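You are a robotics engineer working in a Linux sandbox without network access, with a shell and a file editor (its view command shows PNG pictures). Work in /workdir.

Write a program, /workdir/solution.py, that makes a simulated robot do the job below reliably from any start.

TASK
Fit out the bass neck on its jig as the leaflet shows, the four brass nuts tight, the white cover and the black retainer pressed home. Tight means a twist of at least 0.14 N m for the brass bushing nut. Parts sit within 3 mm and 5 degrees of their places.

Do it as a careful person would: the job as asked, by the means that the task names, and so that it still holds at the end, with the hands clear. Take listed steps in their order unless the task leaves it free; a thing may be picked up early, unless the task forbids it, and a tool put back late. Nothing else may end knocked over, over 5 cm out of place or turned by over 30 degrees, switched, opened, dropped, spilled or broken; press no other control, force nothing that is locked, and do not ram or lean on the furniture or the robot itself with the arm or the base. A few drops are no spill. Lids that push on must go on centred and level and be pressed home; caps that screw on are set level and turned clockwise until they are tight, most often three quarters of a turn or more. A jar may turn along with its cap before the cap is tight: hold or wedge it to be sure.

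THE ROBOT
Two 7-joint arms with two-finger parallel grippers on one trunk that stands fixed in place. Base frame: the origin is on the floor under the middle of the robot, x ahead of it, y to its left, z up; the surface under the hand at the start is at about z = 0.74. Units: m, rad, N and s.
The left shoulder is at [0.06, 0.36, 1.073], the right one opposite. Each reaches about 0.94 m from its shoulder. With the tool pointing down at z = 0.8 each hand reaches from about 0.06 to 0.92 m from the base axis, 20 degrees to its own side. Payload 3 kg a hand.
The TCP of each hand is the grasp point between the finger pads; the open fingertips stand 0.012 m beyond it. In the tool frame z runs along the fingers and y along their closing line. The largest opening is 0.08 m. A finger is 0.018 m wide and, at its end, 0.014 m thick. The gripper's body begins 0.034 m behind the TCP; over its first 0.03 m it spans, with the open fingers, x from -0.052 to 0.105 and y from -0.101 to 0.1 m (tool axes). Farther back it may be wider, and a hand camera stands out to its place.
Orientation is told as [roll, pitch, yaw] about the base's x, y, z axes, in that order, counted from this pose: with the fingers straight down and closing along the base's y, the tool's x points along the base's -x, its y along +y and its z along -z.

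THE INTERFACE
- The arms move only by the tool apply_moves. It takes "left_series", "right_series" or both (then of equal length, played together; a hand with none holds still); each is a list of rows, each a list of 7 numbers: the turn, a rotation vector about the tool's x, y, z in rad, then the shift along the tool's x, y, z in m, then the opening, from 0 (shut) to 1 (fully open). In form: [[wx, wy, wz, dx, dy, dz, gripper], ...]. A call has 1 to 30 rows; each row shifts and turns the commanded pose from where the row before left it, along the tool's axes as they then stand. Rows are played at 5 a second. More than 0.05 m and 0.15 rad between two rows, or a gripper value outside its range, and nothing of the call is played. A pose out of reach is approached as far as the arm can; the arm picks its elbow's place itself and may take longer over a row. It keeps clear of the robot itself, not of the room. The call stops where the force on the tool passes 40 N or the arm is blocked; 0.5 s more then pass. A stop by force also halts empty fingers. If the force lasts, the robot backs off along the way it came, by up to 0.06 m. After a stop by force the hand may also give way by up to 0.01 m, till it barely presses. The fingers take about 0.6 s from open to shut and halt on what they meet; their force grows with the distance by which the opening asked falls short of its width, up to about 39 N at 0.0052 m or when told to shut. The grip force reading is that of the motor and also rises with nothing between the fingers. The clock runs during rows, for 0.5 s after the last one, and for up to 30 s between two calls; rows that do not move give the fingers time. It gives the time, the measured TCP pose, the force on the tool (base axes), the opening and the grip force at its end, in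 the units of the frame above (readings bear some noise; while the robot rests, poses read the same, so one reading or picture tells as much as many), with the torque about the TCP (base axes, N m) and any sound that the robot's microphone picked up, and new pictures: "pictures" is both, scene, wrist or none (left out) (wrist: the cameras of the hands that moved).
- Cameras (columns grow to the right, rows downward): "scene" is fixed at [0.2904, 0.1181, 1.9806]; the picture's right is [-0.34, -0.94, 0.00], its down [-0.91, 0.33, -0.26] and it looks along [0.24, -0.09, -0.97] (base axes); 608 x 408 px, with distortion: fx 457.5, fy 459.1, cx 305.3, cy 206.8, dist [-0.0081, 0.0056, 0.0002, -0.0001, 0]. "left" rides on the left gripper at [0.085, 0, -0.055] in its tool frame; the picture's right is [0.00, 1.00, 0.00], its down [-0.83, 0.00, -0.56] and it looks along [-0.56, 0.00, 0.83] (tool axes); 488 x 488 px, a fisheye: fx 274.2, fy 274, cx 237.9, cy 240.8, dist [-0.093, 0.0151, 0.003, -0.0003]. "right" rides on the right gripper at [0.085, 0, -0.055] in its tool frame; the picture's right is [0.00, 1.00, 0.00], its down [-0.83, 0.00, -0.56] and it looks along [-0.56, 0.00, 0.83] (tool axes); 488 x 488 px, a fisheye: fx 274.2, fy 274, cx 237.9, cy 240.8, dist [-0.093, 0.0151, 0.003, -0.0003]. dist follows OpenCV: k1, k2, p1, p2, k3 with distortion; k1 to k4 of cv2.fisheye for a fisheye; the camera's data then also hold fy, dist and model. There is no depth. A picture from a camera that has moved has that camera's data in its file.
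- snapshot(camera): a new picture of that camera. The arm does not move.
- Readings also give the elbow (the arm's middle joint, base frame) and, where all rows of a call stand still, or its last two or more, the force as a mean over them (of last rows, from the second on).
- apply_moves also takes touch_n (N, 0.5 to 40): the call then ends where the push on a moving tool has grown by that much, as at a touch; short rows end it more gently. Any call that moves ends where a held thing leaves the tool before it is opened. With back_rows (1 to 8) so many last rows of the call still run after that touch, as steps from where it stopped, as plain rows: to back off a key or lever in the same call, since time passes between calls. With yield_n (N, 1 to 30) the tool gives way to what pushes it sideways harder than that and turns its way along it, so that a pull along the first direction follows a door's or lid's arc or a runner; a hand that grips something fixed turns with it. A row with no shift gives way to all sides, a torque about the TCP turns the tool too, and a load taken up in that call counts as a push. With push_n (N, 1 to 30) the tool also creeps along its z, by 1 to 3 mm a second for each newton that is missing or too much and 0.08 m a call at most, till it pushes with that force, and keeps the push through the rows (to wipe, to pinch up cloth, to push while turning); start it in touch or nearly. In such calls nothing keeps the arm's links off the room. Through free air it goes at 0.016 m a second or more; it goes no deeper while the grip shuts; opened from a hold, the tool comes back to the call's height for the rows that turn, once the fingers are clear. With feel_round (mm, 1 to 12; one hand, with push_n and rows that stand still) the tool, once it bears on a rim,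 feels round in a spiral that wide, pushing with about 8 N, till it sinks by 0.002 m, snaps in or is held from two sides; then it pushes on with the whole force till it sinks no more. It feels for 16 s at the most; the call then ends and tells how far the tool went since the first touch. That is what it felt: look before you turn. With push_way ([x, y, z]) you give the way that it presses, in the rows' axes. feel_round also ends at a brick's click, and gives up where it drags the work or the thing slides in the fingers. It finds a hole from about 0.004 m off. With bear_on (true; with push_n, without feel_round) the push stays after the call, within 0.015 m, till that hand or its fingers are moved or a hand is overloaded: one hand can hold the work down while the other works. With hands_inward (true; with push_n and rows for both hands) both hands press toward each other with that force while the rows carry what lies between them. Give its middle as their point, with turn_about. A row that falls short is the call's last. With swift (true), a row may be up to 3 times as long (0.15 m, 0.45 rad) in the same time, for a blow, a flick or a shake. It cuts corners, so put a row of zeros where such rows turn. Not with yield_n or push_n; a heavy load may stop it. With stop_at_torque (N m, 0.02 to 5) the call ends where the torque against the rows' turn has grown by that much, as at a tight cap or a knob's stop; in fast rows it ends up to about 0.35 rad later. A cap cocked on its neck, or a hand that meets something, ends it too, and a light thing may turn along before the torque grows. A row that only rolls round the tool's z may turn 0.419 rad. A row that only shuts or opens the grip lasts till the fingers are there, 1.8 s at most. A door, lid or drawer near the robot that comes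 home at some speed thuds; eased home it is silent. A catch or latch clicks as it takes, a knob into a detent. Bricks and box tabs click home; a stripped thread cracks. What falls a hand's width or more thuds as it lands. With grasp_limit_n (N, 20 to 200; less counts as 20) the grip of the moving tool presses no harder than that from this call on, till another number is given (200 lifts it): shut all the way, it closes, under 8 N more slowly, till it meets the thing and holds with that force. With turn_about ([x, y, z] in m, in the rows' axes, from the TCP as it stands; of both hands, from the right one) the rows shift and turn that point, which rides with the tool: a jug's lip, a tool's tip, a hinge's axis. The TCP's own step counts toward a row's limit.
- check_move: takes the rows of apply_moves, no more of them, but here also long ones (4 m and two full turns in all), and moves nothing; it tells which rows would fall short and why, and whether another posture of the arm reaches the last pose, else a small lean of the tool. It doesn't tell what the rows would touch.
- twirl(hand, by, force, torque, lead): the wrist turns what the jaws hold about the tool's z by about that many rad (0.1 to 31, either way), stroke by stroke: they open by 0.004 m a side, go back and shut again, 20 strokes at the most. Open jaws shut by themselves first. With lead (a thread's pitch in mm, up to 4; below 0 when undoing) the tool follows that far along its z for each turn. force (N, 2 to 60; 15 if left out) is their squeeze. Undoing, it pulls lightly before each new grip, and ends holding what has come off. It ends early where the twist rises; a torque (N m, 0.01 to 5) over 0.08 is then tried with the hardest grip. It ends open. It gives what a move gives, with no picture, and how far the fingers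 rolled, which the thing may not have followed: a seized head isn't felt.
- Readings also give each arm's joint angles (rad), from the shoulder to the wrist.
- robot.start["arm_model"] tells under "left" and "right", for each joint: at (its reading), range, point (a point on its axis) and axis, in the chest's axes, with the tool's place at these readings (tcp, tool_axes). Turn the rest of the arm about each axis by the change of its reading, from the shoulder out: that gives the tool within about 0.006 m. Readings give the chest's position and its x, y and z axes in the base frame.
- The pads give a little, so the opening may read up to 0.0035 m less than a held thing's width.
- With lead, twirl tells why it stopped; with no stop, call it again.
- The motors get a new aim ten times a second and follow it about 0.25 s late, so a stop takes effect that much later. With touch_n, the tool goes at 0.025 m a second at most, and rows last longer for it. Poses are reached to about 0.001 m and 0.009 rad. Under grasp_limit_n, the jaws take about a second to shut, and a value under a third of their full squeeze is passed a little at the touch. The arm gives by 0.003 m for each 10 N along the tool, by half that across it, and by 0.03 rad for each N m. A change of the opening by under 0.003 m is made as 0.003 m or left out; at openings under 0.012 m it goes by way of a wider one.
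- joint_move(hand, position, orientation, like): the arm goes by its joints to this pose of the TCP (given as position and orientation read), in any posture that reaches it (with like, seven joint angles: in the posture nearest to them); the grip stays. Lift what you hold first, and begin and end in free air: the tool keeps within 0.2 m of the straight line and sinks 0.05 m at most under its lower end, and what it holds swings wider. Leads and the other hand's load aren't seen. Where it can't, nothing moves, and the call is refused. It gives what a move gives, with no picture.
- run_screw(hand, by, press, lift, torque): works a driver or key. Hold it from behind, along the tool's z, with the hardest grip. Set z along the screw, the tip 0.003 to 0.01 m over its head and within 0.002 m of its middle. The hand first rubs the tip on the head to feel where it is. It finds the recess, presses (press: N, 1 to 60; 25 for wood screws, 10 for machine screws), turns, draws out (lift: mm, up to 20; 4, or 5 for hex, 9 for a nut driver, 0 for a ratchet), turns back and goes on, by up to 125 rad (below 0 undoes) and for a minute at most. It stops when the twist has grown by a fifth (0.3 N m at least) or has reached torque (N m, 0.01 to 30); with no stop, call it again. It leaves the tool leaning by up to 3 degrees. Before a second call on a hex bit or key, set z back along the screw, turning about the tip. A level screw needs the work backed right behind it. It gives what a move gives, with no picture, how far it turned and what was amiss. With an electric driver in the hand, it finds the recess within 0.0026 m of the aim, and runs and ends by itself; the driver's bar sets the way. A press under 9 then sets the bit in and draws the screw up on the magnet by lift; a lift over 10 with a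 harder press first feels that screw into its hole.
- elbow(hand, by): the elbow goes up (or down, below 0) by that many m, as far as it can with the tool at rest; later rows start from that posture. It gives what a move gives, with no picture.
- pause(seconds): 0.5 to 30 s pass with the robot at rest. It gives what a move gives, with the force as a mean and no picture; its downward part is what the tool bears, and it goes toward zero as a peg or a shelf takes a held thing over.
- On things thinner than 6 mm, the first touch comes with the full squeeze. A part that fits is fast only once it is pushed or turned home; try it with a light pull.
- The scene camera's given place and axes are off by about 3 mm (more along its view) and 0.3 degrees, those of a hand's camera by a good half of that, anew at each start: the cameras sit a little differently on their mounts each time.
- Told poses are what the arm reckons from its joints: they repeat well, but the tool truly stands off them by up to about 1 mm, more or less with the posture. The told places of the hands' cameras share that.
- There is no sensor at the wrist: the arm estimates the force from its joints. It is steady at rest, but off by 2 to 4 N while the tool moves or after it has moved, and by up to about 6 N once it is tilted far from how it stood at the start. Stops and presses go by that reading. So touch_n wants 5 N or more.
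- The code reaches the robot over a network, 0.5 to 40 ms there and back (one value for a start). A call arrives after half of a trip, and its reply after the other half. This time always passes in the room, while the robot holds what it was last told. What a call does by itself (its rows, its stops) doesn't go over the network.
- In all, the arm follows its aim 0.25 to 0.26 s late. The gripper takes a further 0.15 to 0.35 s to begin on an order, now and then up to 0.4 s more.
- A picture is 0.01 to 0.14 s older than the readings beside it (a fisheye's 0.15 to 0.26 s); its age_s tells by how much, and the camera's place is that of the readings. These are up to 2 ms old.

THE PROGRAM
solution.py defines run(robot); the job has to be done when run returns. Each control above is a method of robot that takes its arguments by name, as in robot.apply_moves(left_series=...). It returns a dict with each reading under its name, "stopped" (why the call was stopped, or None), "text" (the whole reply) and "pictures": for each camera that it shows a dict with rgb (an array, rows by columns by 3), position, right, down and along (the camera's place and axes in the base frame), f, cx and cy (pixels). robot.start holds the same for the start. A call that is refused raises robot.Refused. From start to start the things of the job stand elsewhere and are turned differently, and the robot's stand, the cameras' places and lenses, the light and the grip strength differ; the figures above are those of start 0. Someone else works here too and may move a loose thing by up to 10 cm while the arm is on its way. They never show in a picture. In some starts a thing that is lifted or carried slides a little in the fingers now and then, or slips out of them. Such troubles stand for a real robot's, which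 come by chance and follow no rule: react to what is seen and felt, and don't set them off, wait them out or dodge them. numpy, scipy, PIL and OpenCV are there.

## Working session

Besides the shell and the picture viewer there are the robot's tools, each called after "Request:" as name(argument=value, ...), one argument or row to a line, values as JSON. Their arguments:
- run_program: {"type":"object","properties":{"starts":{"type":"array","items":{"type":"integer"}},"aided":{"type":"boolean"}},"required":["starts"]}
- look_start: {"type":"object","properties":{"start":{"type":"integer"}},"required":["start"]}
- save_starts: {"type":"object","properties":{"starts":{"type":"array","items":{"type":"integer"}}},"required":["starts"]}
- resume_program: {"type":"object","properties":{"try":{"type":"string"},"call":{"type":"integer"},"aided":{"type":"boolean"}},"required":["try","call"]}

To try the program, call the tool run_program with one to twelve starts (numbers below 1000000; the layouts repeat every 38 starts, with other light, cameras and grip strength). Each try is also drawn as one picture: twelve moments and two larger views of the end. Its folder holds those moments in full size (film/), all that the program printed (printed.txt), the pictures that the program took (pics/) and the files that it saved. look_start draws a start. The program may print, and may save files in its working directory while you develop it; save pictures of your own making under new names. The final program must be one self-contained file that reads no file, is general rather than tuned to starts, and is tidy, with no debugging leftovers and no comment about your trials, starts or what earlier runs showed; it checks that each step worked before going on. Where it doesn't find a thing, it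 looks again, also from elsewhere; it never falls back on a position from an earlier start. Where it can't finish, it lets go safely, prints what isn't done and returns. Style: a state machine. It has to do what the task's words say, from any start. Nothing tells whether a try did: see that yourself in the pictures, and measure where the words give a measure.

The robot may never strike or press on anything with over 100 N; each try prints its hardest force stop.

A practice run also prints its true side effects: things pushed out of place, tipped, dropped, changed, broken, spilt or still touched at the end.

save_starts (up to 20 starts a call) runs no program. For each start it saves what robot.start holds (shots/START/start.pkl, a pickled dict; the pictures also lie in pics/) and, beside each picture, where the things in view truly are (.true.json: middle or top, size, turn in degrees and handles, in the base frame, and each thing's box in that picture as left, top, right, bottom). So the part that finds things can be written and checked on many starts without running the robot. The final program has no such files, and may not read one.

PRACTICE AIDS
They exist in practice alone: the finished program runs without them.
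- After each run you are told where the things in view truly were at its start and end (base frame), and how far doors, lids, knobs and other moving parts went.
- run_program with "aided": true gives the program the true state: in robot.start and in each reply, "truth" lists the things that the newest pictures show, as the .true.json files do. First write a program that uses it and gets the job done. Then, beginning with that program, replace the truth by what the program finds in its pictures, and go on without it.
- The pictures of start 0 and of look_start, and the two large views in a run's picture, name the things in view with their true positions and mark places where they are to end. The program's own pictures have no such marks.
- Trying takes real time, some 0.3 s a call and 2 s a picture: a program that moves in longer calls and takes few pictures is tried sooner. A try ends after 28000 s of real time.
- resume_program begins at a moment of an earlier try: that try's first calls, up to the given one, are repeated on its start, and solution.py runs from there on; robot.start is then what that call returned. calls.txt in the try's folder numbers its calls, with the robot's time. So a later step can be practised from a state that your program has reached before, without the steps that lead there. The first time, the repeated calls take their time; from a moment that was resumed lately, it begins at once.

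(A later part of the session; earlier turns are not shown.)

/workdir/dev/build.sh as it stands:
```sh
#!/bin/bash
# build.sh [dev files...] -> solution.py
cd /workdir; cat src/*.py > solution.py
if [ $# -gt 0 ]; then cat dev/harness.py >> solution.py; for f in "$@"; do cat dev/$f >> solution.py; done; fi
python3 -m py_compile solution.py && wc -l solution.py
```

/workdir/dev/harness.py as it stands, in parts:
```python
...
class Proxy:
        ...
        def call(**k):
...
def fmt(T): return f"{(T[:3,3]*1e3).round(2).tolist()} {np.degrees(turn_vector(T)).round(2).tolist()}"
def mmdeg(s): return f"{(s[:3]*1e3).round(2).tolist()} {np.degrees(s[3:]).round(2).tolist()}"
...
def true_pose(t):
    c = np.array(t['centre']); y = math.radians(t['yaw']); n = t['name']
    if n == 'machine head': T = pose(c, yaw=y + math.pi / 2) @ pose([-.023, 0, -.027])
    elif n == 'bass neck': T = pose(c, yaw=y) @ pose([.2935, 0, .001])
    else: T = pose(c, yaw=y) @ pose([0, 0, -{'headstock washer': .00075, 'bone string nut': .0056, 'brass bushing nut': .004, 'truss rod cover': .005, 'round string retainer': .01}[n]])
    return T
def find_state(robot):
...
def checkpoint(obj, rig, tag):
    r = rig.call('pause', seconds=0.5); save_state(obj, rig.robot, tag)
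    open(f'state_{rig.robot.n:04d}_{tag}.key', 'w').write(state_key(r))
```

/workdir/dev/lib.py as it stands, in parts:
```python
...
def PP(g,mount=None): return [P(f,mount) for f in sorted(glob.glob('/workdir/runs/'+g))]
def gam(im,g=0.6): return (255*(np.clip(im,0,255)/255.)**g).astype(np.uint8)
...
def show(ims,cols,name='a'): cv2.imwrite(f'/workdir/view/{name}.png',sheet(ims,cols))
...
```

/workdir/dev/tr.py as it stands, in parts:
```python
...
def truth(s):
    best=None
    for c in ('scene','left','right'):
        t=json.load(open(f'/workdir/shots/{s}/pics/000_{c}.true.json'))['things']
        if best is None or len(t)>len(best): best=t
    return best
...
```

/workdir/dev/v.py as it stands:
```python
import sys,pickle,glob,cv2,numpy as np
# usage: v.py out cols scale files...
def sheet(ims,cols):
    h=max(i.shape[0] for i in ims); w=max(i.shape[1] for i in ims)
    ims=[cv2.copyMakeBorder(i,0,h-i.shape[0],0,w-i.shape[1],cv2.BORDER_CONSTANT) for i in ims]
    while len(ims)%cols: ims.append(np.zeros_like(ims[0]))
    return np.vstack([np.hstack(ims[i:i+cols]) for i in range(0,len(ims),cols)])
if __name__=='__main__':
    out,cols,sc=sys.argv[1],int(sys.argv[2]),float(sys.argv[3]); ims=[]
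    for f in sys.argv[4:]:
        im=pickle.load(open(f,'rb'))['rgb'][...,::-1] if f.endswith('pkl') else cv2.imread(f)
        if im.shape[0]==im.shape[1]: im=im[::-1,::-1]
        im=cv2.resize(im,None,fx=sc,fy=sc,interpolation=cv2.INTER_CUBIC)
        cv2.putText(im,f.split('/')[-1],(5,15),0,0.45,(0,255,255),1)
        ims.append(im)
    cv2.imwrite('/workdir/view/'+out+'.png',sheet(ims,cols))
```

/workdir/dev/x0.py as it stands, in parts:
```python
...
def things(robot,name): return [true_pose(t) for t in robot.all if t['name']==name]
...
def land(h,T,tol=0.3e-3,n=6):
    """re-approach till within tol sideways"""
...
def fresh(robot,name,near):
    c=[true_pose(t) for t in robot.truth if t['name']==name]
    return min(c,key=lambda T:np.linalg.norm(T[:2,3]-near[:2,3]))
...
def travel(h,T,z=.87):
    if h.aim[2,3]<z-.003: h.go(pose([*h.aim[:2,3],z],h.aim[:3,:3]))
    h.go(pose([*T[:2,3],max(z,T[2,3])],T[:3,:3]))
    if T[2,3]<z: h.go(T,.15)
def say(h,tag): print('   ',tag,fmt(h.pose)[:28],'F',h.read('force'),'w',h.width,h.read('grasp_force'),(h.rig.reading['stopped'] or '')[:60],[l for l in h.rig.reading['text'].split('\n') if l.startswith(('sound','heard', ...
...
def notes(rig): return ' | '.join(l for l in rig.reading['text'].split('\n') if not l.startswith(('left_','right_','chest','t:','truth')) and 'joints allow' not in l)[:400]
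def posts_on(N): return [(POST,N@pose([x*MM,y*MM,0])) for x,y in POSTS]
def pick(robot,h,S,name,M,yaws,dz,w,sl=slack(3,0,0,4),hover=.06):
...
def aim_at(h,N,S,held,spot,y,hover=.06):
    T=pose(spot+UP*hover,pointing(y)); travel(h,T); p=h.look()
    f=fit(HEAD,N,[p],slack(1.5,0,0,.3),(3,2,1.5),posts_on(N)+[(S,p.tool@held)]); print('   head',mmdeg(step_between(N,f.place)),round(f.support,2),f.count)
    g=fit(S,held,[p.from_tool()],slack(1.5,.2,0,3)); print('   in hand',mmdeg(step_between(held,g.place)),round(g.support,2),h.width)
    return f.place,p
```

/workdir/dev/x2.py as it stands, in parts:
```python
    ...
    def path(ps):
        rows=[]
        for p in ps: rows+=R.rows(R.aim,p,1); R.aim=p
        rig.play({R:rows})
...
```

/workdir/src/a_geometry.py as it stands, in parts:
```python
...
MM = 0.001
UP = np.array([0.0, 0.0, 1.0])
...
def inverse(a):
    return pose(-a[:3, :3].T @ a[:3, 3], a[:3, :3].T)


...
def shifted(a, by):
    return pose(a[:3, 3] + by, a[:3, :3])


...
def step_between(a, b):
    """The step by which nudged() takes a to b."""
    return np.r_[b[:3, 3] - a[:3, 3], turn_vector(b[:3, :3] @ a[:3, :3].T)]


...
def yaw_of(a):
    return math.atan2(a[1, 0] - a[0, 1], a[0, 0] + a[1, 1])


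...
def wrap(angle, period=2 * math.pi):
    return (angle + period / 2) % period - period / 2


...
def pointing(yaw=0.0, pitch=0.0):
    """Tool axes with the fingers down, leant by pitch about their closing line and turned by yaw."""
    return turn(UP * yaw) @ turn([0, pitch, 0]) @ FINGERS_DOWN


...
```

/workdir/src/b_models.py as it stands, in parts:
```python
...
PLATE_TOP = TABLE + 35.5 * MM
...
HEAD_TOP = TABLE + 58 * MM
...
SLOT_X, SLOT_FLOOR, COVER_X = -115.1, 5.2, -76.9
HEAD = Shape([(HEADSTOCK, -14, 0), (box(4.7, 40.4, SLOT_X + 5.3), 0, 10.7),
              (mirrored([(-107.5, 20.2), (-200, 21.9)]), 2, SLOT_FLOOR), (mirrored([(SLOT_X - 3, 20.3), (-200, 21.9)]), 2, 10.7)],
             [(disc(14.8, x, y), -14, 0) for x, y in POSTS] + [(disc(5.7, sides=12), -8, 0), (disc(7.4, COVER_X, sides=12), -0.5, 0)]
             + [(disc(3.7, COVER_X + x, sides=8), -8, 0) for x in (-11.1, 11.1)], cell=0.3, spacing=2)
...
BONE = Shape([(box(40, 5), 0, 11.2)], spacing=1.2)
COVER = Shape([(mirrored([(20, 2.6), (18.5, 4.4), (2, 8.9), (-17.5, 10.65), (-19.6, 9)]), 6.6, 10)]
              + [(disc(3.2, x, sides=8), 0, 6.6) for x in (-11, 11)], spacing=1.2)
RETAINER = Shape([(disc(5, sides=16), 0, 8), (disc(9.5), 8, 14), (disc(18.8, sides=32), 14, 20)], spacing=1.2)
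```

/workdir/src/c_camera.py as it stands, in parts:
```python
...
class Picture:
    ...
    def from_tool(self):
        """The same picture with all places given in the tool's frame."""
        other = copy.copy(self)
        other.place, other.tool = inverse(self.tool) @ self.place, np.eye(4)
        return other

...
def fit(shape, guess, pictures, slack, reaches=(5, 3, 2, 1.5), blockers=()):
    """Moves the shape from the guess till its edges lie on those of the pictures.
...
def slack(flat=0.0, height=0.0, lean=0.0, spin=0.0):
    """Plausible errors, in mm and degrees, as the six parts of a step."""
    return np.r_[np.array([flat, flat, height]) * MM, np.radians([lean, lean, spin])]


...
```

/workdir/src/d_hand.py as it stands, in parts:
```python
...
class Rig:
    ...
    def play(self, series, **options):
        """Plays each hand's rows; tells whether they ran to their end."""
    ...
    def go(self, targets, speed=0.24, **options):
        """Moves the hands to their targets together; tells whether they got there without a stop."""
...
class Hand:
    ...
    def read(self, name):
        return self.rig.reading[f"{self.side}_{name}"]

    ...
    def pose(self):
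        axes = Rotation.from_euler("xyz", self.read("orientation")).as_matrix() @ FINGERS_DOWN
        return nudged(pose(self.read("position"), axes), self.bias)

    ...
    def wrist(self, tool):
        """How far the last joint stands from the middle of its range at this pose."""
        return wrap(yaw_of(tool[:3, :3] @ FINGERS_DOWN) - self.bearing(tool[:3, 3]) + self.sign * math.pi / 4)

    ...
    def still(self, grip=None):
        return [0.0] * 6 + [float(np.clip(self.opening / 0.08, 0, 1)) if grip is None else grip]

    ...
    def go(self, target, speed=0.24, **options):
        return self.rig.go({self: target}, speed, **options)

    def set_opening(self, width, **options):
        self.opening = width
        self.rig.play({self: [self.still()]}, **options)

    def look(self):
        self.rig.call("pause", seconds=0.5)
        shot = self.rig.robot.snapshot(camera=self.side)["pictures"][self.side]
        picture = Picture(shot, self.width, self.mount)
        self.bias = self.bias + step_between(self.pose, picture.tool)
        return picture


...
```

View /workdir/runs/015_start5/film.png

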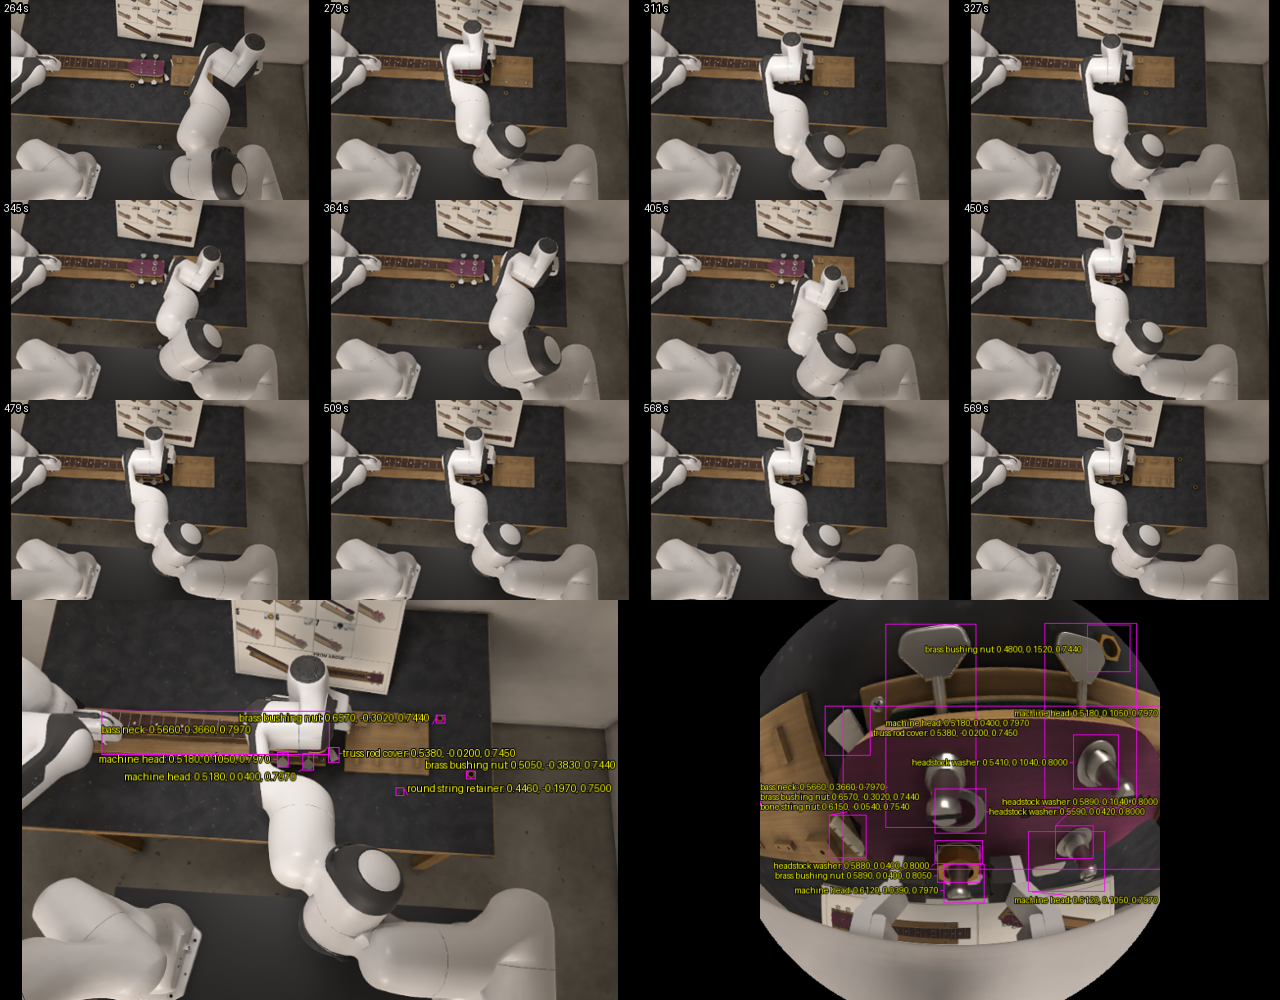

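```bash
cd /workdir && sed -n 38,75p runs/015_start5/log.txt | cut -c1-420 | sed 's/orientation=[^]]*]//; s/torque=[^]]*]//' ; ls runs/015_start5/p0*.pkl | tr '\n' ' '
```

```text
275 t=296.6 apply_moves {'right_series': '2 rows sum [0.0, 0.0, 0.0, 0.0, 0.0, 0.0538] g=0.425'} -> stop=None position=[0.5241, -0.1291, 0.8185]  force=[-0.4, -0.8, -1.2]  width=0.0338 grasp_force=0.0 :: 
276 t=297.6 pause {'seconds': 0.5} -> stop=None position=[0.5241, -0.1288, 0.8183]  force=[-0.4, -1.0, -1.5]  width=0.0338 grasp_force=0.1 :: 
277 t=297.6 snapshot {'camera': 'right'} -> stop=None  :: taken
278 t=299.0 apply_moves {'right_series': '4 rows sum [0.0, 0.0, 0.0, -0.0007, -0.0001, 0.0495] g=0.425'} -> stop=None position=[0.5254, -0.1289, 0.7688]  force=[-0.9, -0.3, -0.1]  width=0.0338 grasp_force=0.1 :: 
279 t=300.1 pause {'seconds': 0.5} -> stop=None position=[0.5252, -0.1287, 0.7691]  force=[-1.0, -0.2, -0.1]  width=0.0338 grasp_force=0.1 :: 
280 t=300.1 snapshot {'camera': 'right'} -> stop=None  :: taken
281 t=301.3 apply_moves {'right_series': '1 rows sum [0.0, 0.0, 0.0, 0.0, 0.0, 0.0] g=0.000'} -> stop=None position=[0.5258, -0.1261, 0.7741]  force=[-1.3, 3.7, 13.0]  width=0.0012 grasp_force=27.4 :: 
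282 t=302.6 apply_moves {'right_series': '4 rows sum [0.0, 0.0, 0.0, 0.0, 0.0, -0.03] g=0.000'} -> stop=None position=[0.5248, -0.1288, 0.7989]  force=[-2.1, -0.2, -3.1]  width=0.0012 grasp_force=27.0 :: 
283 t=303.7 pause {'seconds': 0.5} -> stop=None position=[0.5249, -0.1289, 0.7989]  force=[-2.2, -0.2, -3.1]  width=0.0012 grasp_force=27.1 :: 
284 t=303.7 snapshot {'camera': 'right'} -> stop=None  :: taken
285 t=304.7 apply_moves {'right_series': '2 rows sum [0.0, 0.0, 0.0, 0.0, 0.0, -0.0732] g=0.000'} -> stop=None position=[0.5248, -0.1282, 0.8717]  force=[-1.7, 0.1, -1.7]  width=0.0012 grasp_force=26.7 :: 
286 t=306.1 apply_moves {'right_series': '4 rows sum [0.0, 0.0, 0.0, -0.0165, 0.1691, 0.0] g=0.000'} -> stop=None position=[0.5418, 0.0403, 0.8711]  force=[-0.6, -3.4, -0.9]  width=0.0012 grasp_force=27.1 :: 
287 t=306.8 apply_moves {'right_series': '1 rows sum [0.0, 0.0, 0.0, 0.0, 0.0, 0.012] g=0.000'} -> stop=None position=[0.5417, 0.0405, 0.8594]  force=[-1.2, -1.2, -0.7]  width=0.0012 grasp_force=26.8 :: 
288 t=307.8 pause {'seconds': 0.5} -> stop=None position=[0.5417, 0.0406, 0.8596]  force=[-1.2, -0.8, -1.1]  width=0.0012 grasp_force=26.7 :: 
289 t=307.8 snapshot {'camera': 'right'} -> stop=None  :: taken
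290 t=308.7 apply_moves {'right_series': '1 rows sum [0.0, 0.0, 0.0, -0.0006, 0.0006, 0.0131] g=0.000'} -> stop=None position=[0.5428, 0.042, 0.8501]  force=[-1.4, -2.0, 8.3]  width=0.0012 grasp_force=26.9 :: 
291 t=309.6 apply_moves {'right_series': '1 rows sum [0.0, 0.0, 0.0, 0.0, 0.0, 0.023] g=0.000'} -> stop=stopped in row 1 (right hand): the force on the tool passed its limit at 40 N (the readings are from after the stop); the commanded pose is now the measured one position=[0.5458, 0.0427, 0.8472]  force=[-1.7, -0.4, 4.0]  width=0.0012 grasp_force=26.9 :: stops 
292 t=310.7 pause {'seconds': 0.5} -> stop=None position=[0.5457, 0.0426, 0.8472]  force=[-0.9, 0.2, 2.6]  width=0.0012 grasp_force=27.3 :: stops so far: 1, the hardest at 40 N
293 t=310.7 snapshot {'camera': 'right'} -> stop=None  :: taken
294 t=311.6 apply_moves {'right_series': '1 rows sum [0.0007, 0.0027, -0.0024, 0.005, -0.002, 0.0454] g=0.000'} -> stop=stopped in row 1 (right hand): the force on the tool passed its limit at 40 N (the readings are from after the stop); the commanded pose is now the measured one position=[0.5438, 0.0447, 0.8364]  force=[-2.5, 1.1, 2.3]  width=0.0012 grasp
295 t=312.5 apply_moves {'right_series': '1 rows sum [0.0062, 0.0039, -0.0018, 0.0046, -0.0059, 0.0373] g=0.000'} -> stop=stopped in row 1 (right hand): the force on the tool passed its limit at 44 N (the readings are from after the stop); the commanded pose is now the measured one position=[0.5448, 0.0453, 0.8365]  force=[-2.3, 1.4, 3.1]  width=0.0012 gras
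296 t=313.5 pause {'seconds': 0.5} -> stop=None position=[0.5448, 0.0453, 0.8365]  force=[-2.1, 1.2, 2.8]  width=0.0012 grasp_force=26.7 :: stops so far: 3, the hardest at 44 N
297 t=313.5 snapshot {'camera': 'right'} -> stop=None  :: taken
298 t=314.4 apply_moves {'right_series': '1 rows sum [0.0142, 0.0104, -0.0024, 0.0051, -0.007, 0.041] g=0.000'} -> stop=stopped in row 1 (right hand): the force on the tool passed its limit at 40 N (the readings are from after the stop); the commanded pose is now the measured one position=[0.5459, 0.0451, 0.8363]  force=[-1.7, 1.5, 3.1]  width=0.0012 gras
299 t=315.3 apply_moves {'right_series': '1 rows sum [0.0167, 0.0146, -0.0026, 0.0089, -0.0091, 0.0437] g=0.000'} -> stop=stopped in row 1 (right hand): the force on the tool passed its limit at 54 N (the readings are from after the stop); the commanded pose is now the measured one position=[0.5463, 0.0451, 0.8366]  force=[1.4, 0.4, 3.7]  width=0.0012 grasp_
300 t=316.4 pause {'seconds': 0.5} -> stop=None position=[0.5466, 0.045, 0.8367]  force=[1.6, 0.3, 3.3]  width=0.0012 grasp_force=26.9 :: stops so far: 5, the hardest at 54 N
301 t=316.4 snapshot {'camera': 'right'} -> stop=None  :: taken
302 t=317.3 apply_moves {'right_series': '1 rows sum [0.0283, 0.0292, -0.0031, 0.0093, -0.0088, 0.0455] g=0.000'} -> stop=stopped in row 1 (right hand): the force on the tool passed its limit at 45 N (the readings are from after the stop); the commanded pose is now the measured one position=[0.5473, 0.045, 0.8367]  force=[-1.9, 0.4, 5.3]  width=0.0012 grasp_
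303 t=318.2 apply_moves {'right_series': '2 rows sum [0.0282, 0.0298, -0.004, 0.0122, -0.0105, 0.0489] g=0.000'} -> stop=stopped in row 2 (right hand): the force on the tool passed its limit at 54 N (the readings are from after the stop); the commanded pose is now the measured one position=[0.548, 0.0452, 0.8365]  force=[-0.5, -0.1, 6.9]  width=0.0012 grasp_f
304 t=319.3 pause {'seconds': 0.5} -> stop=None position=[0.5481, 0.0451, 0.8366]  force=[0.3, -0.3, 5.2]  width=0.0012 grasp_force=26.7 :: stops so far: 7, the hardest at 54 N
305 t=319.3 snapshot {'camera': 'right'} -> stop=None  :: taken
306 t=320.2 apply_moves {'right_series': '2 rows sum [0.0239, 0.0355, -0.0057, 0.0124, -0.0094, 0.0492] g=0.000'} -> stop=stopped in row 2 (right hand): the force on the tool passed its limit at 44 N (the readings are from after the stop); the commanded pose is now the measured one position=[0.5488, 0.0451, 0.8365]  force=[-0.7, 0.3, 6.0]  width=0.0012 gras
307 t=321.2 apply_moves {'right_series': '2 rows sum [0.0248, 0.0314, -0.0054, 0.0148, -0.0112, 0.0522] g=0.000'} -> stop=stopped in row 2 (right hand): the force on the tool passed its limit at 44 N (the readings are from after the stop); the commanded pose is now the measured one position=[0.5492, 0.0452, 0.8366]  force=[-1.3, -0.5, 6.0]  width=0.0012 gra
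308 t=322.2 pause {'seconds': 0.5} -> stop=None position=[0.5492, 0.0452, 0.8366]  force=[-1.1, -0.9, 5.7]  width=0.0012 grasp_force=27.1 :: stops so far: 9, the hardest at 54 N
309 t=322.2 snapshot {'camera': 'right'} -> stop=None  :: taken
310 t=323.2 apply_moves {'right_series': '2 rows sum [0.0273, 0.0407, -0.0061, 0.0147, -0.0102, 0.0521] g=0.000'} -> stop=stopped in row 2 (right hand): the force on the tool passed its limit at 43 N (the readings are from after the stop); the commanded pose is now the measured one position=[0.5492, 0.0452, 0.8366]  force=[-1.3, -1.7, 7.1]  width=0.0012 gra
311 t=324.1 apply_moves {'right_series': '2 rows sum [0.027, 0.0403, -0.008, 0.0167, -0.0124, 0.0552] g=0.000'} -> stop=stopped in row 2 (right hand): the force on the tool passed its limit at 57 N (the readings are from after the stop); the commanded pose is now the measured one position=[0.5498, 0.0448, 0.8364]  force=[0.8, 0.0, 7.3]  width=0.0012 grasp_fo
312 t=325.1 pause {'seconds': 0.5} -> stop=None position=[0.5497, 0.0447, 0.8364]  force=[1.1, 0.0, 6.4]  width=0.0012 grasp_force=27.2 :: stops so far: 11, the hardest at 57 N
runs/015_start5/p0241_right.pkl runs/015_start5/p0244_right.pkl runs/015_start5/p0248_right.pkl runs/015_start5/p0253_right.pkl runs/015_start5/p0257_right.pkl runs/015_start5/p0261_right.pkl runs/015_start5/p0265_right.pkl runs/015_start5/p0268_right.pkl runs/015_start5/p0272_right.pkl runs/015_start5/p0277_right.pkl runs/015_start5/p0280_right.pkl runs/015_start5/p0284_right.pkl runs/015_start5/p0289_right.pkl runs/015_start5/p0293_right.pkl runs/015_start5/p0297_right.pkl runs/015_start5/p0301_right.pkl runs/015_start5/p0305_right.pkl runs/015_start5/p0309_right.pkl runs/015_start5/p0313_right.pkl runs/015_start5/p0316_right.pkl runs/015_start5/p0320_right.pkl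 runs/015_start5/p0324_right.pkl runs/015_start5/p0329_right.pkl runs/015_start5/p0332_right.pkl runs/015_start5/p0336_right.pkl runs/015_start5/p0341_right.pkl runs/015_start5/p0345_right.pkl runs/015_start5/p0349_right.pkl runs/015_start5/p0352_right.pkl runs/015_start5/p0356_right.pkl runs/015_start5/p0361_right.pkl runs/015_start5/p0366_right.pkl runs/015_start5/p0369_right.pkl runs/015_start5/p0373_right.pkl runs/015_start5/p0378_right.pkl runs/015_start5/p0382_right.pkl runs/015_start5/p0386_right.pkl runs/015_start5/p0390_right.pkl runs/015_start5/p0393_right.pkl runs/015_start5/p0397_right.pkl runs/015_start5/p0403_right.pkl runs/015_start5/p0406_right.pkl runs/015_start5/p0410_right.pkl runs/015_start5/p0415_right.pkl runs/015_start5/p0419_right.pkl runs/015_start5/p0423_right.pkl runs/015_start5/p0426_right.pkl runs/015_start5/p0430_right.pkl runs/015_start5/p0433_right.pkl runs/015_start5/p0436_right.pkl runs/015_start5/p0439_right.pkl runs/015_start5/p0442_right.pkl 
```

```bash
cd /workdir && cat > dev/x5.py <<'E'
def tr(robot,name): return [(t['centre'],t['yaw'],t['tilt']) for t in robot.truth if name in t['name'] and t['centre'][2]>.78]
def run(robot):
    robot=Proxy(robot); rig,G,robot.all=find_state(robot); R,L=rig.right,rig.left
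    N=G@pose([0,0,HEAD_TOP-PLATE_TOP]); print(robot.truth[0])
    Z=lambda g,w=0,dz=0:[0,0,w,0,0,dz,g]
    w0=R.wrist(R.pose); print('wrist',w0,R.read('joint angles')); z0=R.pose[2,3]
    op=.027/.08
    back=int((2.7-w0)/(math.pi/3))*math.pi/3; n=math.ceil(back/.41)
    rig.play({R:[Z(op)]+[Z(op,-back/n)]*n+[Z(op),Z(0)]}); say(R,'wound'); print(R.read('joint angles'))
    S=5*math.pi/3 if w0+back-5*math.pi/3>-2.8 else 4*math.pi/3; print('stroke',S)
    for i in range(6):
        t0=rig.reading['t']
        rig.play({R:[Z(0,S/13)]*13},stop_at_torque=.15); say(R,'turned'); print('     ',R.read('torque'),R.read('joint angles')[6],rig.reading['t']-t0)
        rig.play({R:[Z(op),Z(op,0,S/6.283*.001)]+[Z(op,-S/13)]*13+[Z(op),Z(0)]}); say(R,'back'); R.look(); print('     ',tr(robot,'brass'),rig.reading['t']-t0)
    rig.play({R:[Z(0,back/2/8)]*8},stop_at_torque=.1);say(R,'turned')
    for i in range(3):
        t0=rig.reading['t']; rig.call('twirl',hand='right',by=9,lead=1.0,torque=.2); R.aim=R.pose; print('   twirl',fmt(R.pose),R.width,R.read('torque'),rig.reading['t']-t0,rig.reading['stopped'],notes(rig)); txt=notes(rig); R.look(); print(tr(robot,'brass'))
        if 'rolled: 9' not in txt and 'rolled: 8.9' not in txt: break
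    R.set_opening(0); rig.call('pause',seconds=.5); print('closed',R.width,R.read('torque'))
    for i in range(4):
        rig.play({R:[Z(0,.012)]+[Z(0)]*3}); print('  turn',R.read('orientation')[2],R.read('torque'),R.width)
        if abs(R.read('torque')[2])>.2: break
    R.look(); print(tr(robot,'brass'))
    R.set_opening(.03); R.aim=R.pose; R.go(shifted(R.aim,UP*.05),.1)
    checkpoint((rig,G,robot.all),rig,'tight'); print(robot.n)
    # flat washer
    W=[true_pose(t) for t in robot.truth if 'washer' in t['name'] and abs(t['centre'][0]-.559)<.005][0]; W[2,3]=HEAD_TOP
    R.opening=.03; travel(R,pose(W[:3,3]+UP*.05,pointing(0))); R.go(pose(W[:3,3]+UP*.017,pointing(0)),.1)
    R.go(shifted(R.aim,-UP*.01),.02,touch_n=6); say(R,'touch'); R.look()
    R.set_opening(0); say(R,'closed'); R.look(); R.go(shifted(R.aim,UP*.04),.05); say(R,'lifted'); R.look(); print(tr(robot,'washer'))
E
dev/build.sh x0.py x5.py; grep -n "" runs/015_start5/calls.txt | sed -n '425,429p'
```

```text
656 solution.py
425:425 421.1 s pause
426:426 421.2 s snapshot
427:427 422.2 s pause
428:428 450.0 s twirl
429:429 451.0 s pause
```

Request:
resume_program(
  try="015_start5",
  call=427,
  aided=true,
)

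```text
start 5: the program ran to its end; ended at 565 s after 56 calls; force stops 11, the hardest at 57 N; side effects: nk washer1 is still touched; picture: runs/016_start5/film.png
truly, at the start (base frame, m): machine head middle [0.322, -0.201, 0.767], turned -168.0 degrees; machine head middle [0.339, -0.314, 0.767], turned -174.0 degrees; machine head middle [0.418, -0.264, 0.767], turned -33.0 degrees; machine head middle [0.376, -0.17, 0.767], turned -173.0 degrees; bass neck middle [0.385, 0.314, 0.753], turned -93.0 degrees; headstock washer middle [0.525, -0.077, 0.757], turned -90.0 degrees; headstock washer middle [0.525, -0.129, 0.757], turned -90.0 degrees; headstock washer middle [0.525, -0.181, 0.757], turned -90.0 degrees; headstock washer middle [0.525, -0.233, 0.757], turned -90.0 degrees; bone string nut middle [0.616, -0.047, 0.754], turned -71.0 degrees; brass bushing nut middle [0.48, 0.152, 0.744], turned -113.0 degrees; brass bushing nut middle [0.458, -0.127, 0.744], turned 162.0 degrees; brass bushing nut middle [0.505, -0.383, 0.744], turned 30.0 degrees; brass bushing nut middle [0.657, -0.302, 0.744], turned -6.0 degrees; truss rod cover middle [0.538, -0.02, 0.745], turned 26.0 degrees; round string retainer middle [0.446, -0.197, 0.75], turned -77.0 degrees
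truly, at the end (base frame, m): machine head middle [0.612, 0.04, 0.797], turned -91.0 degrees; machine head middle [0.518, 0.04, 0.797], turned 90.0 degrees; machine head middle [0.612, 0.105, 0.797], turned -90.0 degrees; machine head middle [0.518, 0.105, 0.797], turned 90.0 degrees; bass neck middle [0.565, 0.366, 0.797], turned -90.0 degrees; headstock washer middle [0.588, 0.04, 0.8], turned -91.0 degrees; headstock washer middle [0.559, 0.043, 0.84], turned -111.0 degrees; headstock washer middle [0.589, 0.105, 0.8], turned -89.0 degrees; headstock washer middle [0.541, 0.105, 0.8], turned -89.0 degrees; bone string nut middle [0.615, -0.054, 0.754], turned -70.0 degrees; brass bushing nut middle [0.48, 0.152, 0.744], turned -113.0 degrees; brass bushing nut middle [0.589, 0.04, 0.804], turned 133.0 degrees; brass bushing nut middle [0.505, -0.383, 0.744], turned 30.0 degrees; brass bushing nut middle [0.657, -0.302, 0.744], turned -6.0 degrees; truss rod cover middle [0.538, -0.02, 0.745], turned 26.0 degrees; round string retainer middle [0.446, -0.197, 0.75], turned -77.0 degrees
999999886
    back [588.59, 39.87, 818.82] [-17 F [0.5, -3.2, 1.3] w 0.0182 26.8  []
      [([0.589, 0.04, 0.809], 30.0, 0)] 9.0
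    turned [589.32, 39.48, 818.37] [90. F [4.0, -2.2, -0.8] w 0.0182 27.3  []
      [0.35, -0.2, 0.03] 1.091 3.1999999999999886
    back [588.92, 39.88, 818.07] [-17 F [-1.3, -1.5, -1.1] w 0.0182 27.2  []
      [([0.589, 0.04, 0.808], 150.0, 0)] 9.199999999999989
    turned [589.46, 39.07, 818.18] [89. F [4.5, -0.6, 0.5] w 0.0182 26.5  []
      [0.21, 0.02, -0.02] 1.091 3.1999999999999886
    back [589.26, 39.67, 817.08] [179 F [0.1, -2.8, -0.5] w 0.0182 26.5  []
      [([0.589, 0.04, 0.808], -90.0, 0)] 9.199999999999989
    turned [589.07, 39.06, 816.9] [-90. F [2.3, -0.1, 0.6] w 0.0182 27.2  []
      [-0.01, -0.33, 0.12] 1.087 4.800000000000011
    back [588.47, 39.46, 816.8] [179. F [0.6, -1.4, 1.0] w 0.0182 27.1  []
      [([0.589, 0.04, 0.807], 30.0, 0)] 11.0
    turned [589.75, 38.98, 816.13] [-90 F [3.5, -1.9, 0.8] w 0.0182 26.6  []
      [-0.16, -0.15, 0.02] 1.089 3.1999999999999886
    back [589.25, 39.28, 816.03] [179 F [-0.4, -1.0, 1.4] w 0.0182 26.9  []
      [([0.589, 0.04, 0.806], 150.0, 0)] 9.800000000000011
    turned [589.2, 39.91, 816.05] [-163 F [0.9, -0.6, -1.1] w 0.0182 26.9 stopped in row 6 (right hand): the torque grew by the amount []
   twirl [590.2, 39.71, 814.75] [38.45, 175.64, 0.18] 0.0295 [0.2, -0.08, 0.02] 29.899999999999977 None stops so far: 11, the hardest at 57 N | fingers rolled: 9.006 | strokes: 4
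[([0.589, 0.04, 0.805], -55.0, 0)]
   twirl [589.2, 39.9, 814.67] [-68.7, 165.96, -0.29] 0.0295 [0.04, 0.05, -0.12] 24.200000000000045 the twist at the wrist rose to the torque asked for stops so far: 11, the hardest at 57 N | fingers rolled: 2.758 | strokes: 3 | stopped: the twist at the wrist rose to the torque asked for
[([0.589, 0.04, 0.804], 135.0, 0)]
closed 0.0182 [0.04, 0.04, -0.13]
  turn 0.78 [0.04, 0.06, -0.04] 0.0182
  turn 0.768 [0.07, 0.06, -0.01] 0.0182
  turn 0.752 [0.1, 0.0, -0.03] 0.0182
  turn 0.745 [0.1, -0.01, 0.02] 0.0182
[([0.589, 0.04, 0.804], 133.0, 0)]
470
    touch [558.95, 43.57, 810.18] [-0. F [-1.5, -1.8, 2.1] w 0.0302 0.0 stopped in row 3 (right hand): the force on the tool changed []
    closed [559.29, 43.04, 810.49] [-0. F [-0.9, -1.9, 1.3] w 0.0204 27.0  []
    lifted [558.89, 43.04, 850.79] [-0. F [-1.4, -2.2, 1.0] w 0.0204 26.8  []
[([0.588, 0.04, 0.8], -91.0, 0), ([0.559, 0.043, 0.84], -111.0, 0), ([0.589, 0.105, 0.8], -89.0, 0), ([0.541, 0.105, 0.8], -89.0, 0)]
```

```bash
cd /workdir && head -12 runs/016_start5/printed.txt | cut -c1-420; grep -E "twirl|torque" runs/016_start5/log.txt | cut -c1-60,150-520 | sed -n 1,30p; python3 - <<'E'
import sys; sys.path.insert(0,'dev')
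from lib import *
V=PP('016_start5/p0*.pkl')
print([v.name[-15:] for v in V])
show([cv2.resize(gam(v.rgb[::-1,::-1,::-1][60:360,94:394]),(420,420),interpolation=cv2.INTER_CUBIC) for v in V[-6:]],3)
E
```

```text
resume [422.2, [0.5883, 0.0395, 0.8212], [0.4492, 0.4997, 1.0008]] (np.float64(0.000200000000000089), '/workdir/runs/015_start5/state_0427_nut.pkl')
{'name': 'machine head', 'centre': [0.612, 0.04, 0.797], 'size': [0.029, 0.07, 0.054], 'yaw': -90.0, 'tilt': 0, 'foot_top_z': [0.77, 0.824]}
wrist -1.4349429517532544 [-1.651, -1.079, 2.105, 1.684, 1.068, 1.047, 0.082]
    wound [588.95, 39.43, 819.98] [179 F [1.2, -2.4, 1.2] w 0.0182 27.1  []
[-1.934, -0.813, 2.508, 1.724, 0.63, 0.82, -2.868]
stroke 4.1887902047863905
    turned [589.35, 39.03, 819.98] [90. F [3.2, -1.5, 1.2] w 0.0182 27.2  []
      [0.13, -0.15, 0.03] 1.089 3.1000000000000227
    back [588.85, 39.53, 819.98] [-17 F [1.2, -0.6, 2.3] w 0.0182 27.2  []
      [([0.589, 0.04, 0.81], -90.0, 0)] 9.100000000000023
    turned [589.29, 39.47, 819.52] [-90 F [2.8, -1.8, 0.9] w 0.0182 26.6  []
      [0.09, -0.13, 0.02] 1.091 3.1999999999999886
428 t=426.0 apply_moves {'right_series': '11 rows sum [0.0, ntation=[0.001, -0.002, -3.139] force=[1.2, -2.4, 1.2] torque=[0.21, 0.11, 0.12] width=0.0182 grasp_force=27.1 :: stops so far: 11, the hardest at 57 N
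429 t=429.1 apply_moves {'right_series': '13 rows sum [0.0, 87, 0.0391, 0.821] orientation=[0.006, 0.002, -1.049] force=[3.2, -1.5, 1.2] torque=[0.13, -0.15, 0.03] width=0.0182 grasp_force=27.2 :: stops so far: 11, the hardest at 57 N
430 t=434.1 apply_moves {'right_series': '17 rows sum [0.0, rientation=[-0.003, -0.002, -3.14] force=[1.2, -0.6, 2.3] torque=[0.07, 0.08, 0.08] width=0.0182 grasp_force=27.2 :: stops so far: 11, the hardest at 57 N
431 t=435.1 pause {'seconds': 0.5} -> stop=None position=[0..06, 0.09, 0.08] width=0.0182 grasp_force=26.4 :: stops so far: 11, the hardest at 57 N
433 t=438.3 apply_moves {'right_series': '13 rows sum [0.0, 86, 0.0394, 0.8206] orientation=[0.004, 0.004, -1.049] force=[2.8, -1.8, 0.9] torque=[0.09, -0.13, 0.02] width=0.0182 grasp_force=26.6 :: stops so far: 11, the hardest at 57 N
434 t=443.1 apply_moves {'right_series': '17 rows sum [0.0, orientation=[-0.007, -0.003, -3.141] force=[0.5, -3.2, 1.3] torque=[0.28, -0.07, 0.06] width=0.0182 grasp_force=26.8 :: stops so far: 11, the hardest at 57 N
435 t=444.1 pause {'seconds': 0.5} -> stop=None position=[0.[0.28, -0.07, 0.06] width=0.0182 grasp_force=27.1 :: stops so far: 11, the hardest at 57 N
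437 t=447.3 apply_moves {'right_series': '13 rows sum [0.0, 85, 0.0395, 0.8195] orientation=[0.007, 0.002, -1.049] force=[4.0, -2.2, -0.8] torque=[0.35, -0.2, 0.03] width=0.0182 grasp_force=27.3 :: stops so far: 11, the hardest at 57 N
438 t=452.2 apply_moves {'right_series': '17 rows sum [0.0, orientation=[-0.005, -0.005, -3.138] force=[-1.3, -1.5, -1.1] torque=[0.17, -0.07, 0.05] width=0.0182 grasp_force=27.2 :: stops so far: 11, the hardest at 57 N
439 t=453.3 pause {'seconds': 0.5} -> stop=None position=[0.e=[0.15, -0.07, 0.05] width=0.0182 grasp_force=26.7 :: stops so far: 11, the hardest at 57 N
441 t=456.5 apply_moves {'right_series': '13 rows sum [0.0, 84, 0.0395, 0.819] orientation=[0.003, -0.002, -1.049] force=[4.5, -0.6, 0.5] torque=[0.21, 0.02, -0.02] width=0.0182 grasp_force=26.5 :: stops so far: 11, the hardest at 57 N
442 t=461.4 apply_moves {'right_series': '17 rows sum [0.0, orientation=[0.0, -0.004, -3.136] force=[0.1, -2.8, -0.5] torque=[0.29, 0.03, -0.01] width=0.0182 grasp_force=26.5 :: stops so far: 11, the hardest at 57 N
443 t=462.5 pause {'seconds': 0.5} -> stop=None position=[0..27, 0.03, -0.02] width=0.0182 grasp_force=26.8 :: stops so far: 11, the hardest at 57 N
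445 t=467.3 apply_moves {'right_series': '13 rows sum [0.0, 84, 0.0392, 0.8178] orientation=[0.0, 0.004, -1.049] force=[2.3, -0.1, 0.6] torque=[-0.01, -0.33, 0.12] width=0.0182 grasp_force=27.2 :: stops so far: 11, the hardest at 57 N
446 t=472.4 apply_moves {'right_series': '17 rows sum [0.0, orientation=[0.0, -0.003, 3.138] force=[0.6, -1.4, 1.0] torque=[0.2, -0.06, 0.06] width=0.0182 grasp_force=27.1 :: stops so far: 11, the hardest at 57 N
447 t=473.5 pause {'seconds': 0.5} -> stop=None position=[0., -0.06, 0.06] width=0.0182 grasp_force=26.8 :: stops so far: 11, the hardest at 57 N
449 t=476.7 apply_moves {'right_series': '13 rows sum [0.0, 88, 0.0392, 0.8172] orientation=[0.003, 0.003, -1.053] force=[3.5, -1.9, 0.8] torque=[-0.16, -0.15, 0.02] width=0.0182 grasp_force=26.6 :: stops so far: 11, the hardest at 57 N
450 t=482.2 apply_moves {'right_series': '17 rows sum [0.0, orientation=[0.0, 0.002, -3.136] force=[-0.4, -1.0, 1.4] torque=[0.19, -0.05, -0.06] width=0.0182 grasp_force=26.9 :: stops so far: 11, the hardest at 57 N
451 t=483.3 pause {'seconds': 0.5} -> stop=None position=[0.19, -0.04, -0.06] width=0.0182 grasp_force=27.2 :: stops so far: 11, the hardest at 57 N
453 t=485.4 apply_moves {'right_series': '8 rows sum [0.0, 0ht hand): the torque grew by the amount asked; the commanded pose is now the measured one position=[0.5884, 0.04, 0.817] orientation=[-0.002, 0.0, 2.286] force=[0.9, -0.6, -1.1] torque=[0.12, 0.07, 0.11] width=0.0182 grasp_force=26.9 :: stops so far: 11, the hardest at 57 N | stopped in row 6 (right hand): the torque grew by the amount asked; the commanded pose is now 
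454 t=515.3 twirl {'hand': 'right', 'by': 9, 'lead': 1.0, 't0.431] force=[-0.6, -1.2, 1.0] torque=[0.2, -0.08, 0.02] width=0.0295 grasp_force=0.0 :: stops so far: 11, the hardest at 57 N | fingers rolled: 9.006 | strokes: 4
455 t=516.3 pause {'seconds': 0.5} -> stop=None position=[0.[0.21, -0.08, 0.03] width=0.0295 grasp_force=0.1 :: stops so far: 11, the hardest at 57 N
457 t=540.5 twirl {'hand': 'right', 'by': 9, 'lead': 1.0, 't, 0.04, 0.8158] orientation=[-0.004, -0.005, 0.785] force=[0.2, 0.0, 0.1] torque=[0.04, 0.05, -0.12] width=0.0295 grasp_force=0.0 :: stops so far: 11, the hardest at 57 N | fingers rolled: 2.758 | strokes: 3 | stopped: the twist at the wrist rose to the torque asked for
458 t=541.5 pause {'seconds': 0.5} -> stop=None position=[0..04, 0.05, -0.12] width=0.0295 grasp_force=0.1 :: stops so far: 11, the hardest at 57 N
460 t=542.8 apply_moves {'right_series': '1 rows sum [0.0, 0ion=[-0.004, -0.005, 0.785] force=[0.1, 0.0, 0.1] torque=[0.04, 0.04, -0.12] width=0.0182 grasp_force=26.9 :: stops so far: 11, the hardest at 57 N
461 t=543.8 pause {'seconds': 0.5} -> stop=None position=[0..04, 0.04, -0.13] width=0.0182 grasp_force=26.8 :: stops so far: 11, the hardest at 57 N
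462 t=545.1 apply_moves {'right_series': '4 rows sum [0.0, 0ation=[-0.003, -0.005, 0.78] force=[0.3, -0.2, 0.4] torque=[0.04, 0.06, -0.04] width=0.0182 grasp_force=26.9 :: stops so far: 11, the hardest at 57 N
463 t=546.5 apply_moves {'right_series': '4 rows sum [0.0, 0ation=[-0.004, -0.005, 0.768] force=[0.3, -0.4, 0.4] torque=[0.07, 0.06, -0.01] width=0.0182 grasp_force=27.2 :: stops so far: 11, the hardest at 57 N
464 t=547.8 apply_moves {'right_series': '4 rows sum [0.0, 0ation=[-0.004, -0.005, 0.752] force=[-0.2, -0.9, 0.6] torque=[0.1, 0.0, -0.03] width=0.0182 grasp_force=27.4 :: stops so far: 11, the hardest at 57 N
465 t=549.2 apply_moves {'right_series': '4 rows sum [0.0, 0ation=[-0.003, -0.005, 0.745] force=[-0.1, -0.9, 0.5] torque=[0.1, -0.01, 0.02] width=0.0182 grasp_force=26.9 :: stops so far: 11, the hardest at 57 N
['p0432_right.pkl', 'p0436_right.pkl', 'p0440_right.pkl', 'p0444_right.pkl', 'p0448_right.pkl', 'p0452_right.pkl', 'p0456_right.pkl', 'p0459_right.pkl', 'p0467_right.pkl', 'p0477_right.pkl', 'p0480_right.pkl', 'p0483_right.pkl']
```

View /workdir/view/a.png

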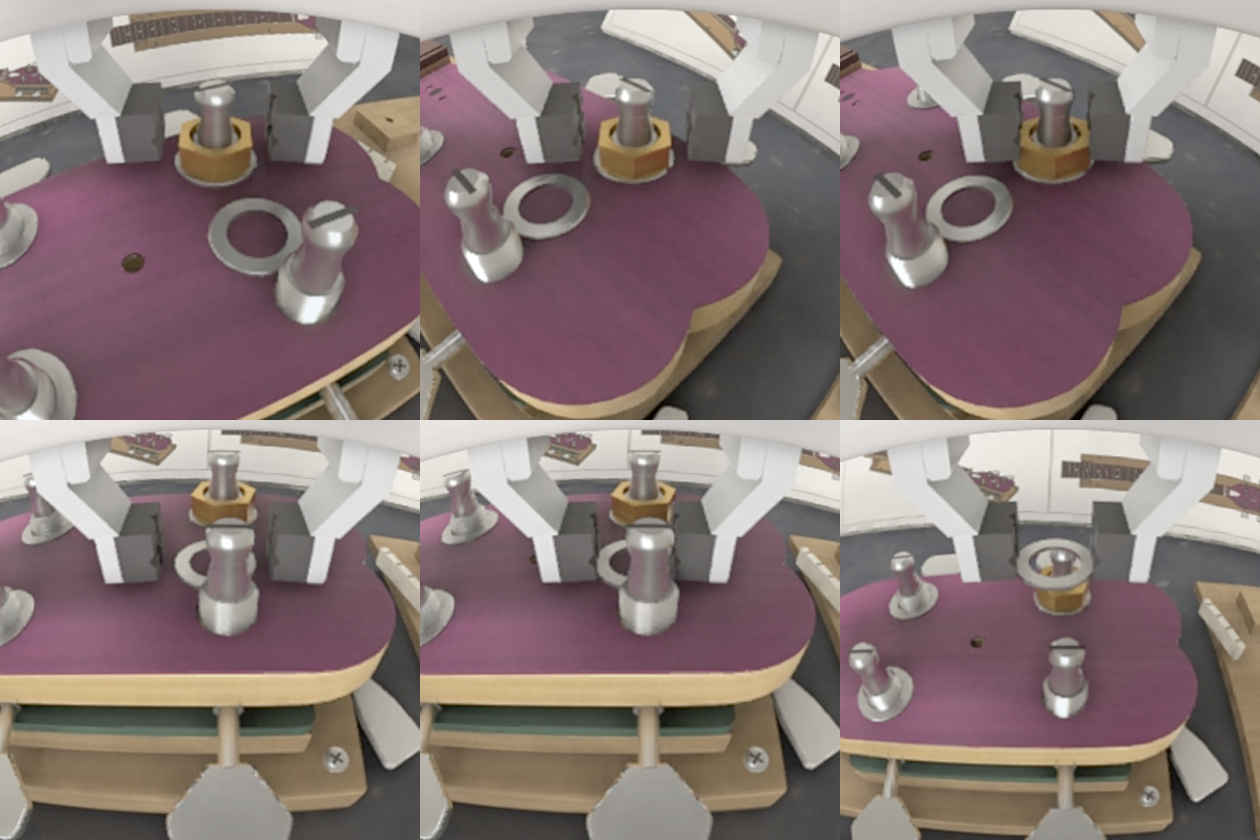

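```bash
cd /workdir && cat > dev/x6.py <<'E'
def tr(robot,name): return [(t['centre'],t['yaw'],t['tilt']) for t in robot.truth if name in t['name'] and t['centre'][2]>.78]
def run(robot):
    robot=Proxy(robot); rig,G,robot.all=find_state(robot); R,L=rig.right,rig.left
    N=G@pose([0,0,HEAD_TOP-PLATE_TOP])
    Z=lambda g,w=0,dz=0:[0,0,w,0,0,dz,g]
    R.go(shifted(R.aim,-UP*.05),.1)
    rig.play({R:[Z(.375,-.1),Z(.375,.1),Z(.375),Z(.375)]}); print('base',R.read('orientation')[2],R.read('torque'))
    R.set_opening(0)
    for i in range(30):
        rig.play({R:[Z(0,.04)]+[Z(0)]*2}); a=(R.read('orientation')[2],R.read('torque')[2],R.width,notes(rig)[38:]); 
        if i%2: rig.robot.snapshot(camera='right')
        print('  turn',a,[t[1] for t in tr(robot,'brass')],[t[1] for t in tr(robot,'machine')],[t[1] for t in tr(robot,'neck')])
        if abs(a[1])>1.2: break
    R.set_opening(.03); R.aim=R.pose; R.go(shifted(R.aim,UP*.05),.1)
    # bone
    B=things(robot,'bone string nut')[0]; B=fresh(robot,'bone string nut',B)
    held=pick(robot,R,BONE,'bone string nut',B,lambda M:wrap(yaw_of(M)+math.pi/2,math.pi)+math.pi/2,.0183,.02)
    y=yaw_of(N); axes=pointing(0)
    goal=N@pose([SLOT_X*MM,0,SLOT_FLOOR*MM],yaw=math.pi/2)
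    if abs(R.wrist(goal@inverse(held)))>2: goal=goal@pose(yaw=math.pi)
    T=goal@inverse(held); travel(R,shifted(T,UP*.04)); p=R.look()
    f=fit(HEAD,N,[p],slack(1.5,0,0,.3),(3,2,1.5),posts_on(N)+[(BONE,p.tool@held)]); print('   head',mmdeg(step_between(N,f.place)),round(f.support,2),f.count)
    g=fit(BONE,held,[p.from_tool()],slack(1.5,.2,0,1)); print('   in hand',mmdeg(step_between(held,g.place)),round(g.support,2),R.width)
    T=f.place@inverse(N)@T
    land(R,shifted(T,UP*.009),.3e-3)
    ok=R.go(shifted(R.aim,-UP*.012),.02,touch_n=7); print('   down',ok,mmdeg(step_between(T,R.pose)),R.width); R.look()
    if step_between(T,R.pose)[2]>.002:
        rig.play({R:[R.still()]*3},push_n=8,feel_round=2); R.aim=R.pose; print('   feel',mmdeg(step_between(T,R.pose)),notes(rig))
    R.set_opening(.012); R.go(shifted(R.aim,UP*.04),.1); R.look(); print(tr(robot,'bone'))
    checkpoint((rig,G,robot.all),rig,'bone'); print(robot.n)
    # retainer
    B=things(robot,'round string retainer')[0]
    held=pick(robot,R,RETAINER,'round string retainer',B,lambda M:0,.024,.034)
    N1,p=aim_at(R,N,RETAINER,held,N[:3,3],0,.07); goal=N1@pose([0,0,-.008])
    T=pose(goal[:3,3]-pointing(0)@held[:3,3],pointing(0))
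    land(R,shifted(T,UP*.011),.3e-3)
    ok=R.go(shifted(R.aim,-UP*.014),.02,touch_n=6); print('   down',ok,mmdeg(step_between(T,R.pose)),R.width,notes(rig)); R.look(); print(tr(robot,'retainer'))
    rig.play({R:[R.still()]*3},push_n=15,feel_round=2); R.aim=R.pose; print('   feel',mmdeg(step_between(T,R.pose)),notes(rig)); R.look(); print(tr(robot,'retainer'))
    R.set_opening(.026); R.go(shifted(R.aim,UP*.025),.1); R.look(); R.set_opening(0); print(tr(robot,'retainer'))
    for F in (10,20,30):
        R.go(shifted(R.aim,-UP*.03),.02,touch_n=F); say(R,f'press {F}'); print(notes(rig)); R.go(shifted(R.pose,UP*.005),.05); R.look(); print(tr(robot,'retainer'))
    # cover
    B=things(robot,'truss rod cover')[0]
    held=pick(robot,R,COVER,'truss rod cover',B,lambda M:wrap(yaw_of(M),math.pi),.0165,.034)
    goal=N@pose([COVER_X*MM,0,-.0066])
    T=goal@inverse(held); travel(R,shifted(T,UP*.045)); p=R.look()
    f=fit(HEAD,N,[p],slack(1.5,0,0,.3),(3,2,1.5),posts_on(N)+[(COVER,p.tool@held)]); print('   head',mmdeg(step_between(N,f.place)),round(f.support,2),f.count)
    g=fit(COVER,held,[p.from_tool()],slack(1.5,.5,2,3)); print('   in hand',mmdeg(step_between(held,g.place)),round(g.support,2),R.width)
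    T=f.place@inverse(N)@goal@inverse(g.place)
    land(R,shifted(T,UP*.009),.3e-3)
    ok=R.go(shifted(R.aim,-UP*.012),.02,touch_n=6); print('   down',ok,mmdeg(step_between(T,R.pose)),R.width,notes(rig)); R.look(); print(tr(robot,'cover'))
    checkpoint((rig,G,robot.all),rig,'cover'); print(robot.n)
    rig.play({R:[R.still()]*3},push_n=12,feel_round=2); R.aim=R.pose; print('   feel',mmdeg(step_between(T,R.pose)),notes(rig)); R.look(); print(tr(robot,'cover'))
    R.set_opening(.028); R.go(shifted(R.aim,UP*.015),.1); R.look(); R.set_opening(0); print(tr(robot,'cover'))
    for F in (10,20,30):
        R.go(shifted(R.aim,-UP*.03),.02,touch_n=F); say(R,f'press {F}'); print(notes(rig)); R.go(shifted(R.pose,UP*.005),.05); R.look(); print(tr(robot,'cover'))
    R.go(shifted(R.aim,UP*.05),.1); R.look()
E
dev/build.sh x0.py x6.py
```

```text
683 solution.py
```

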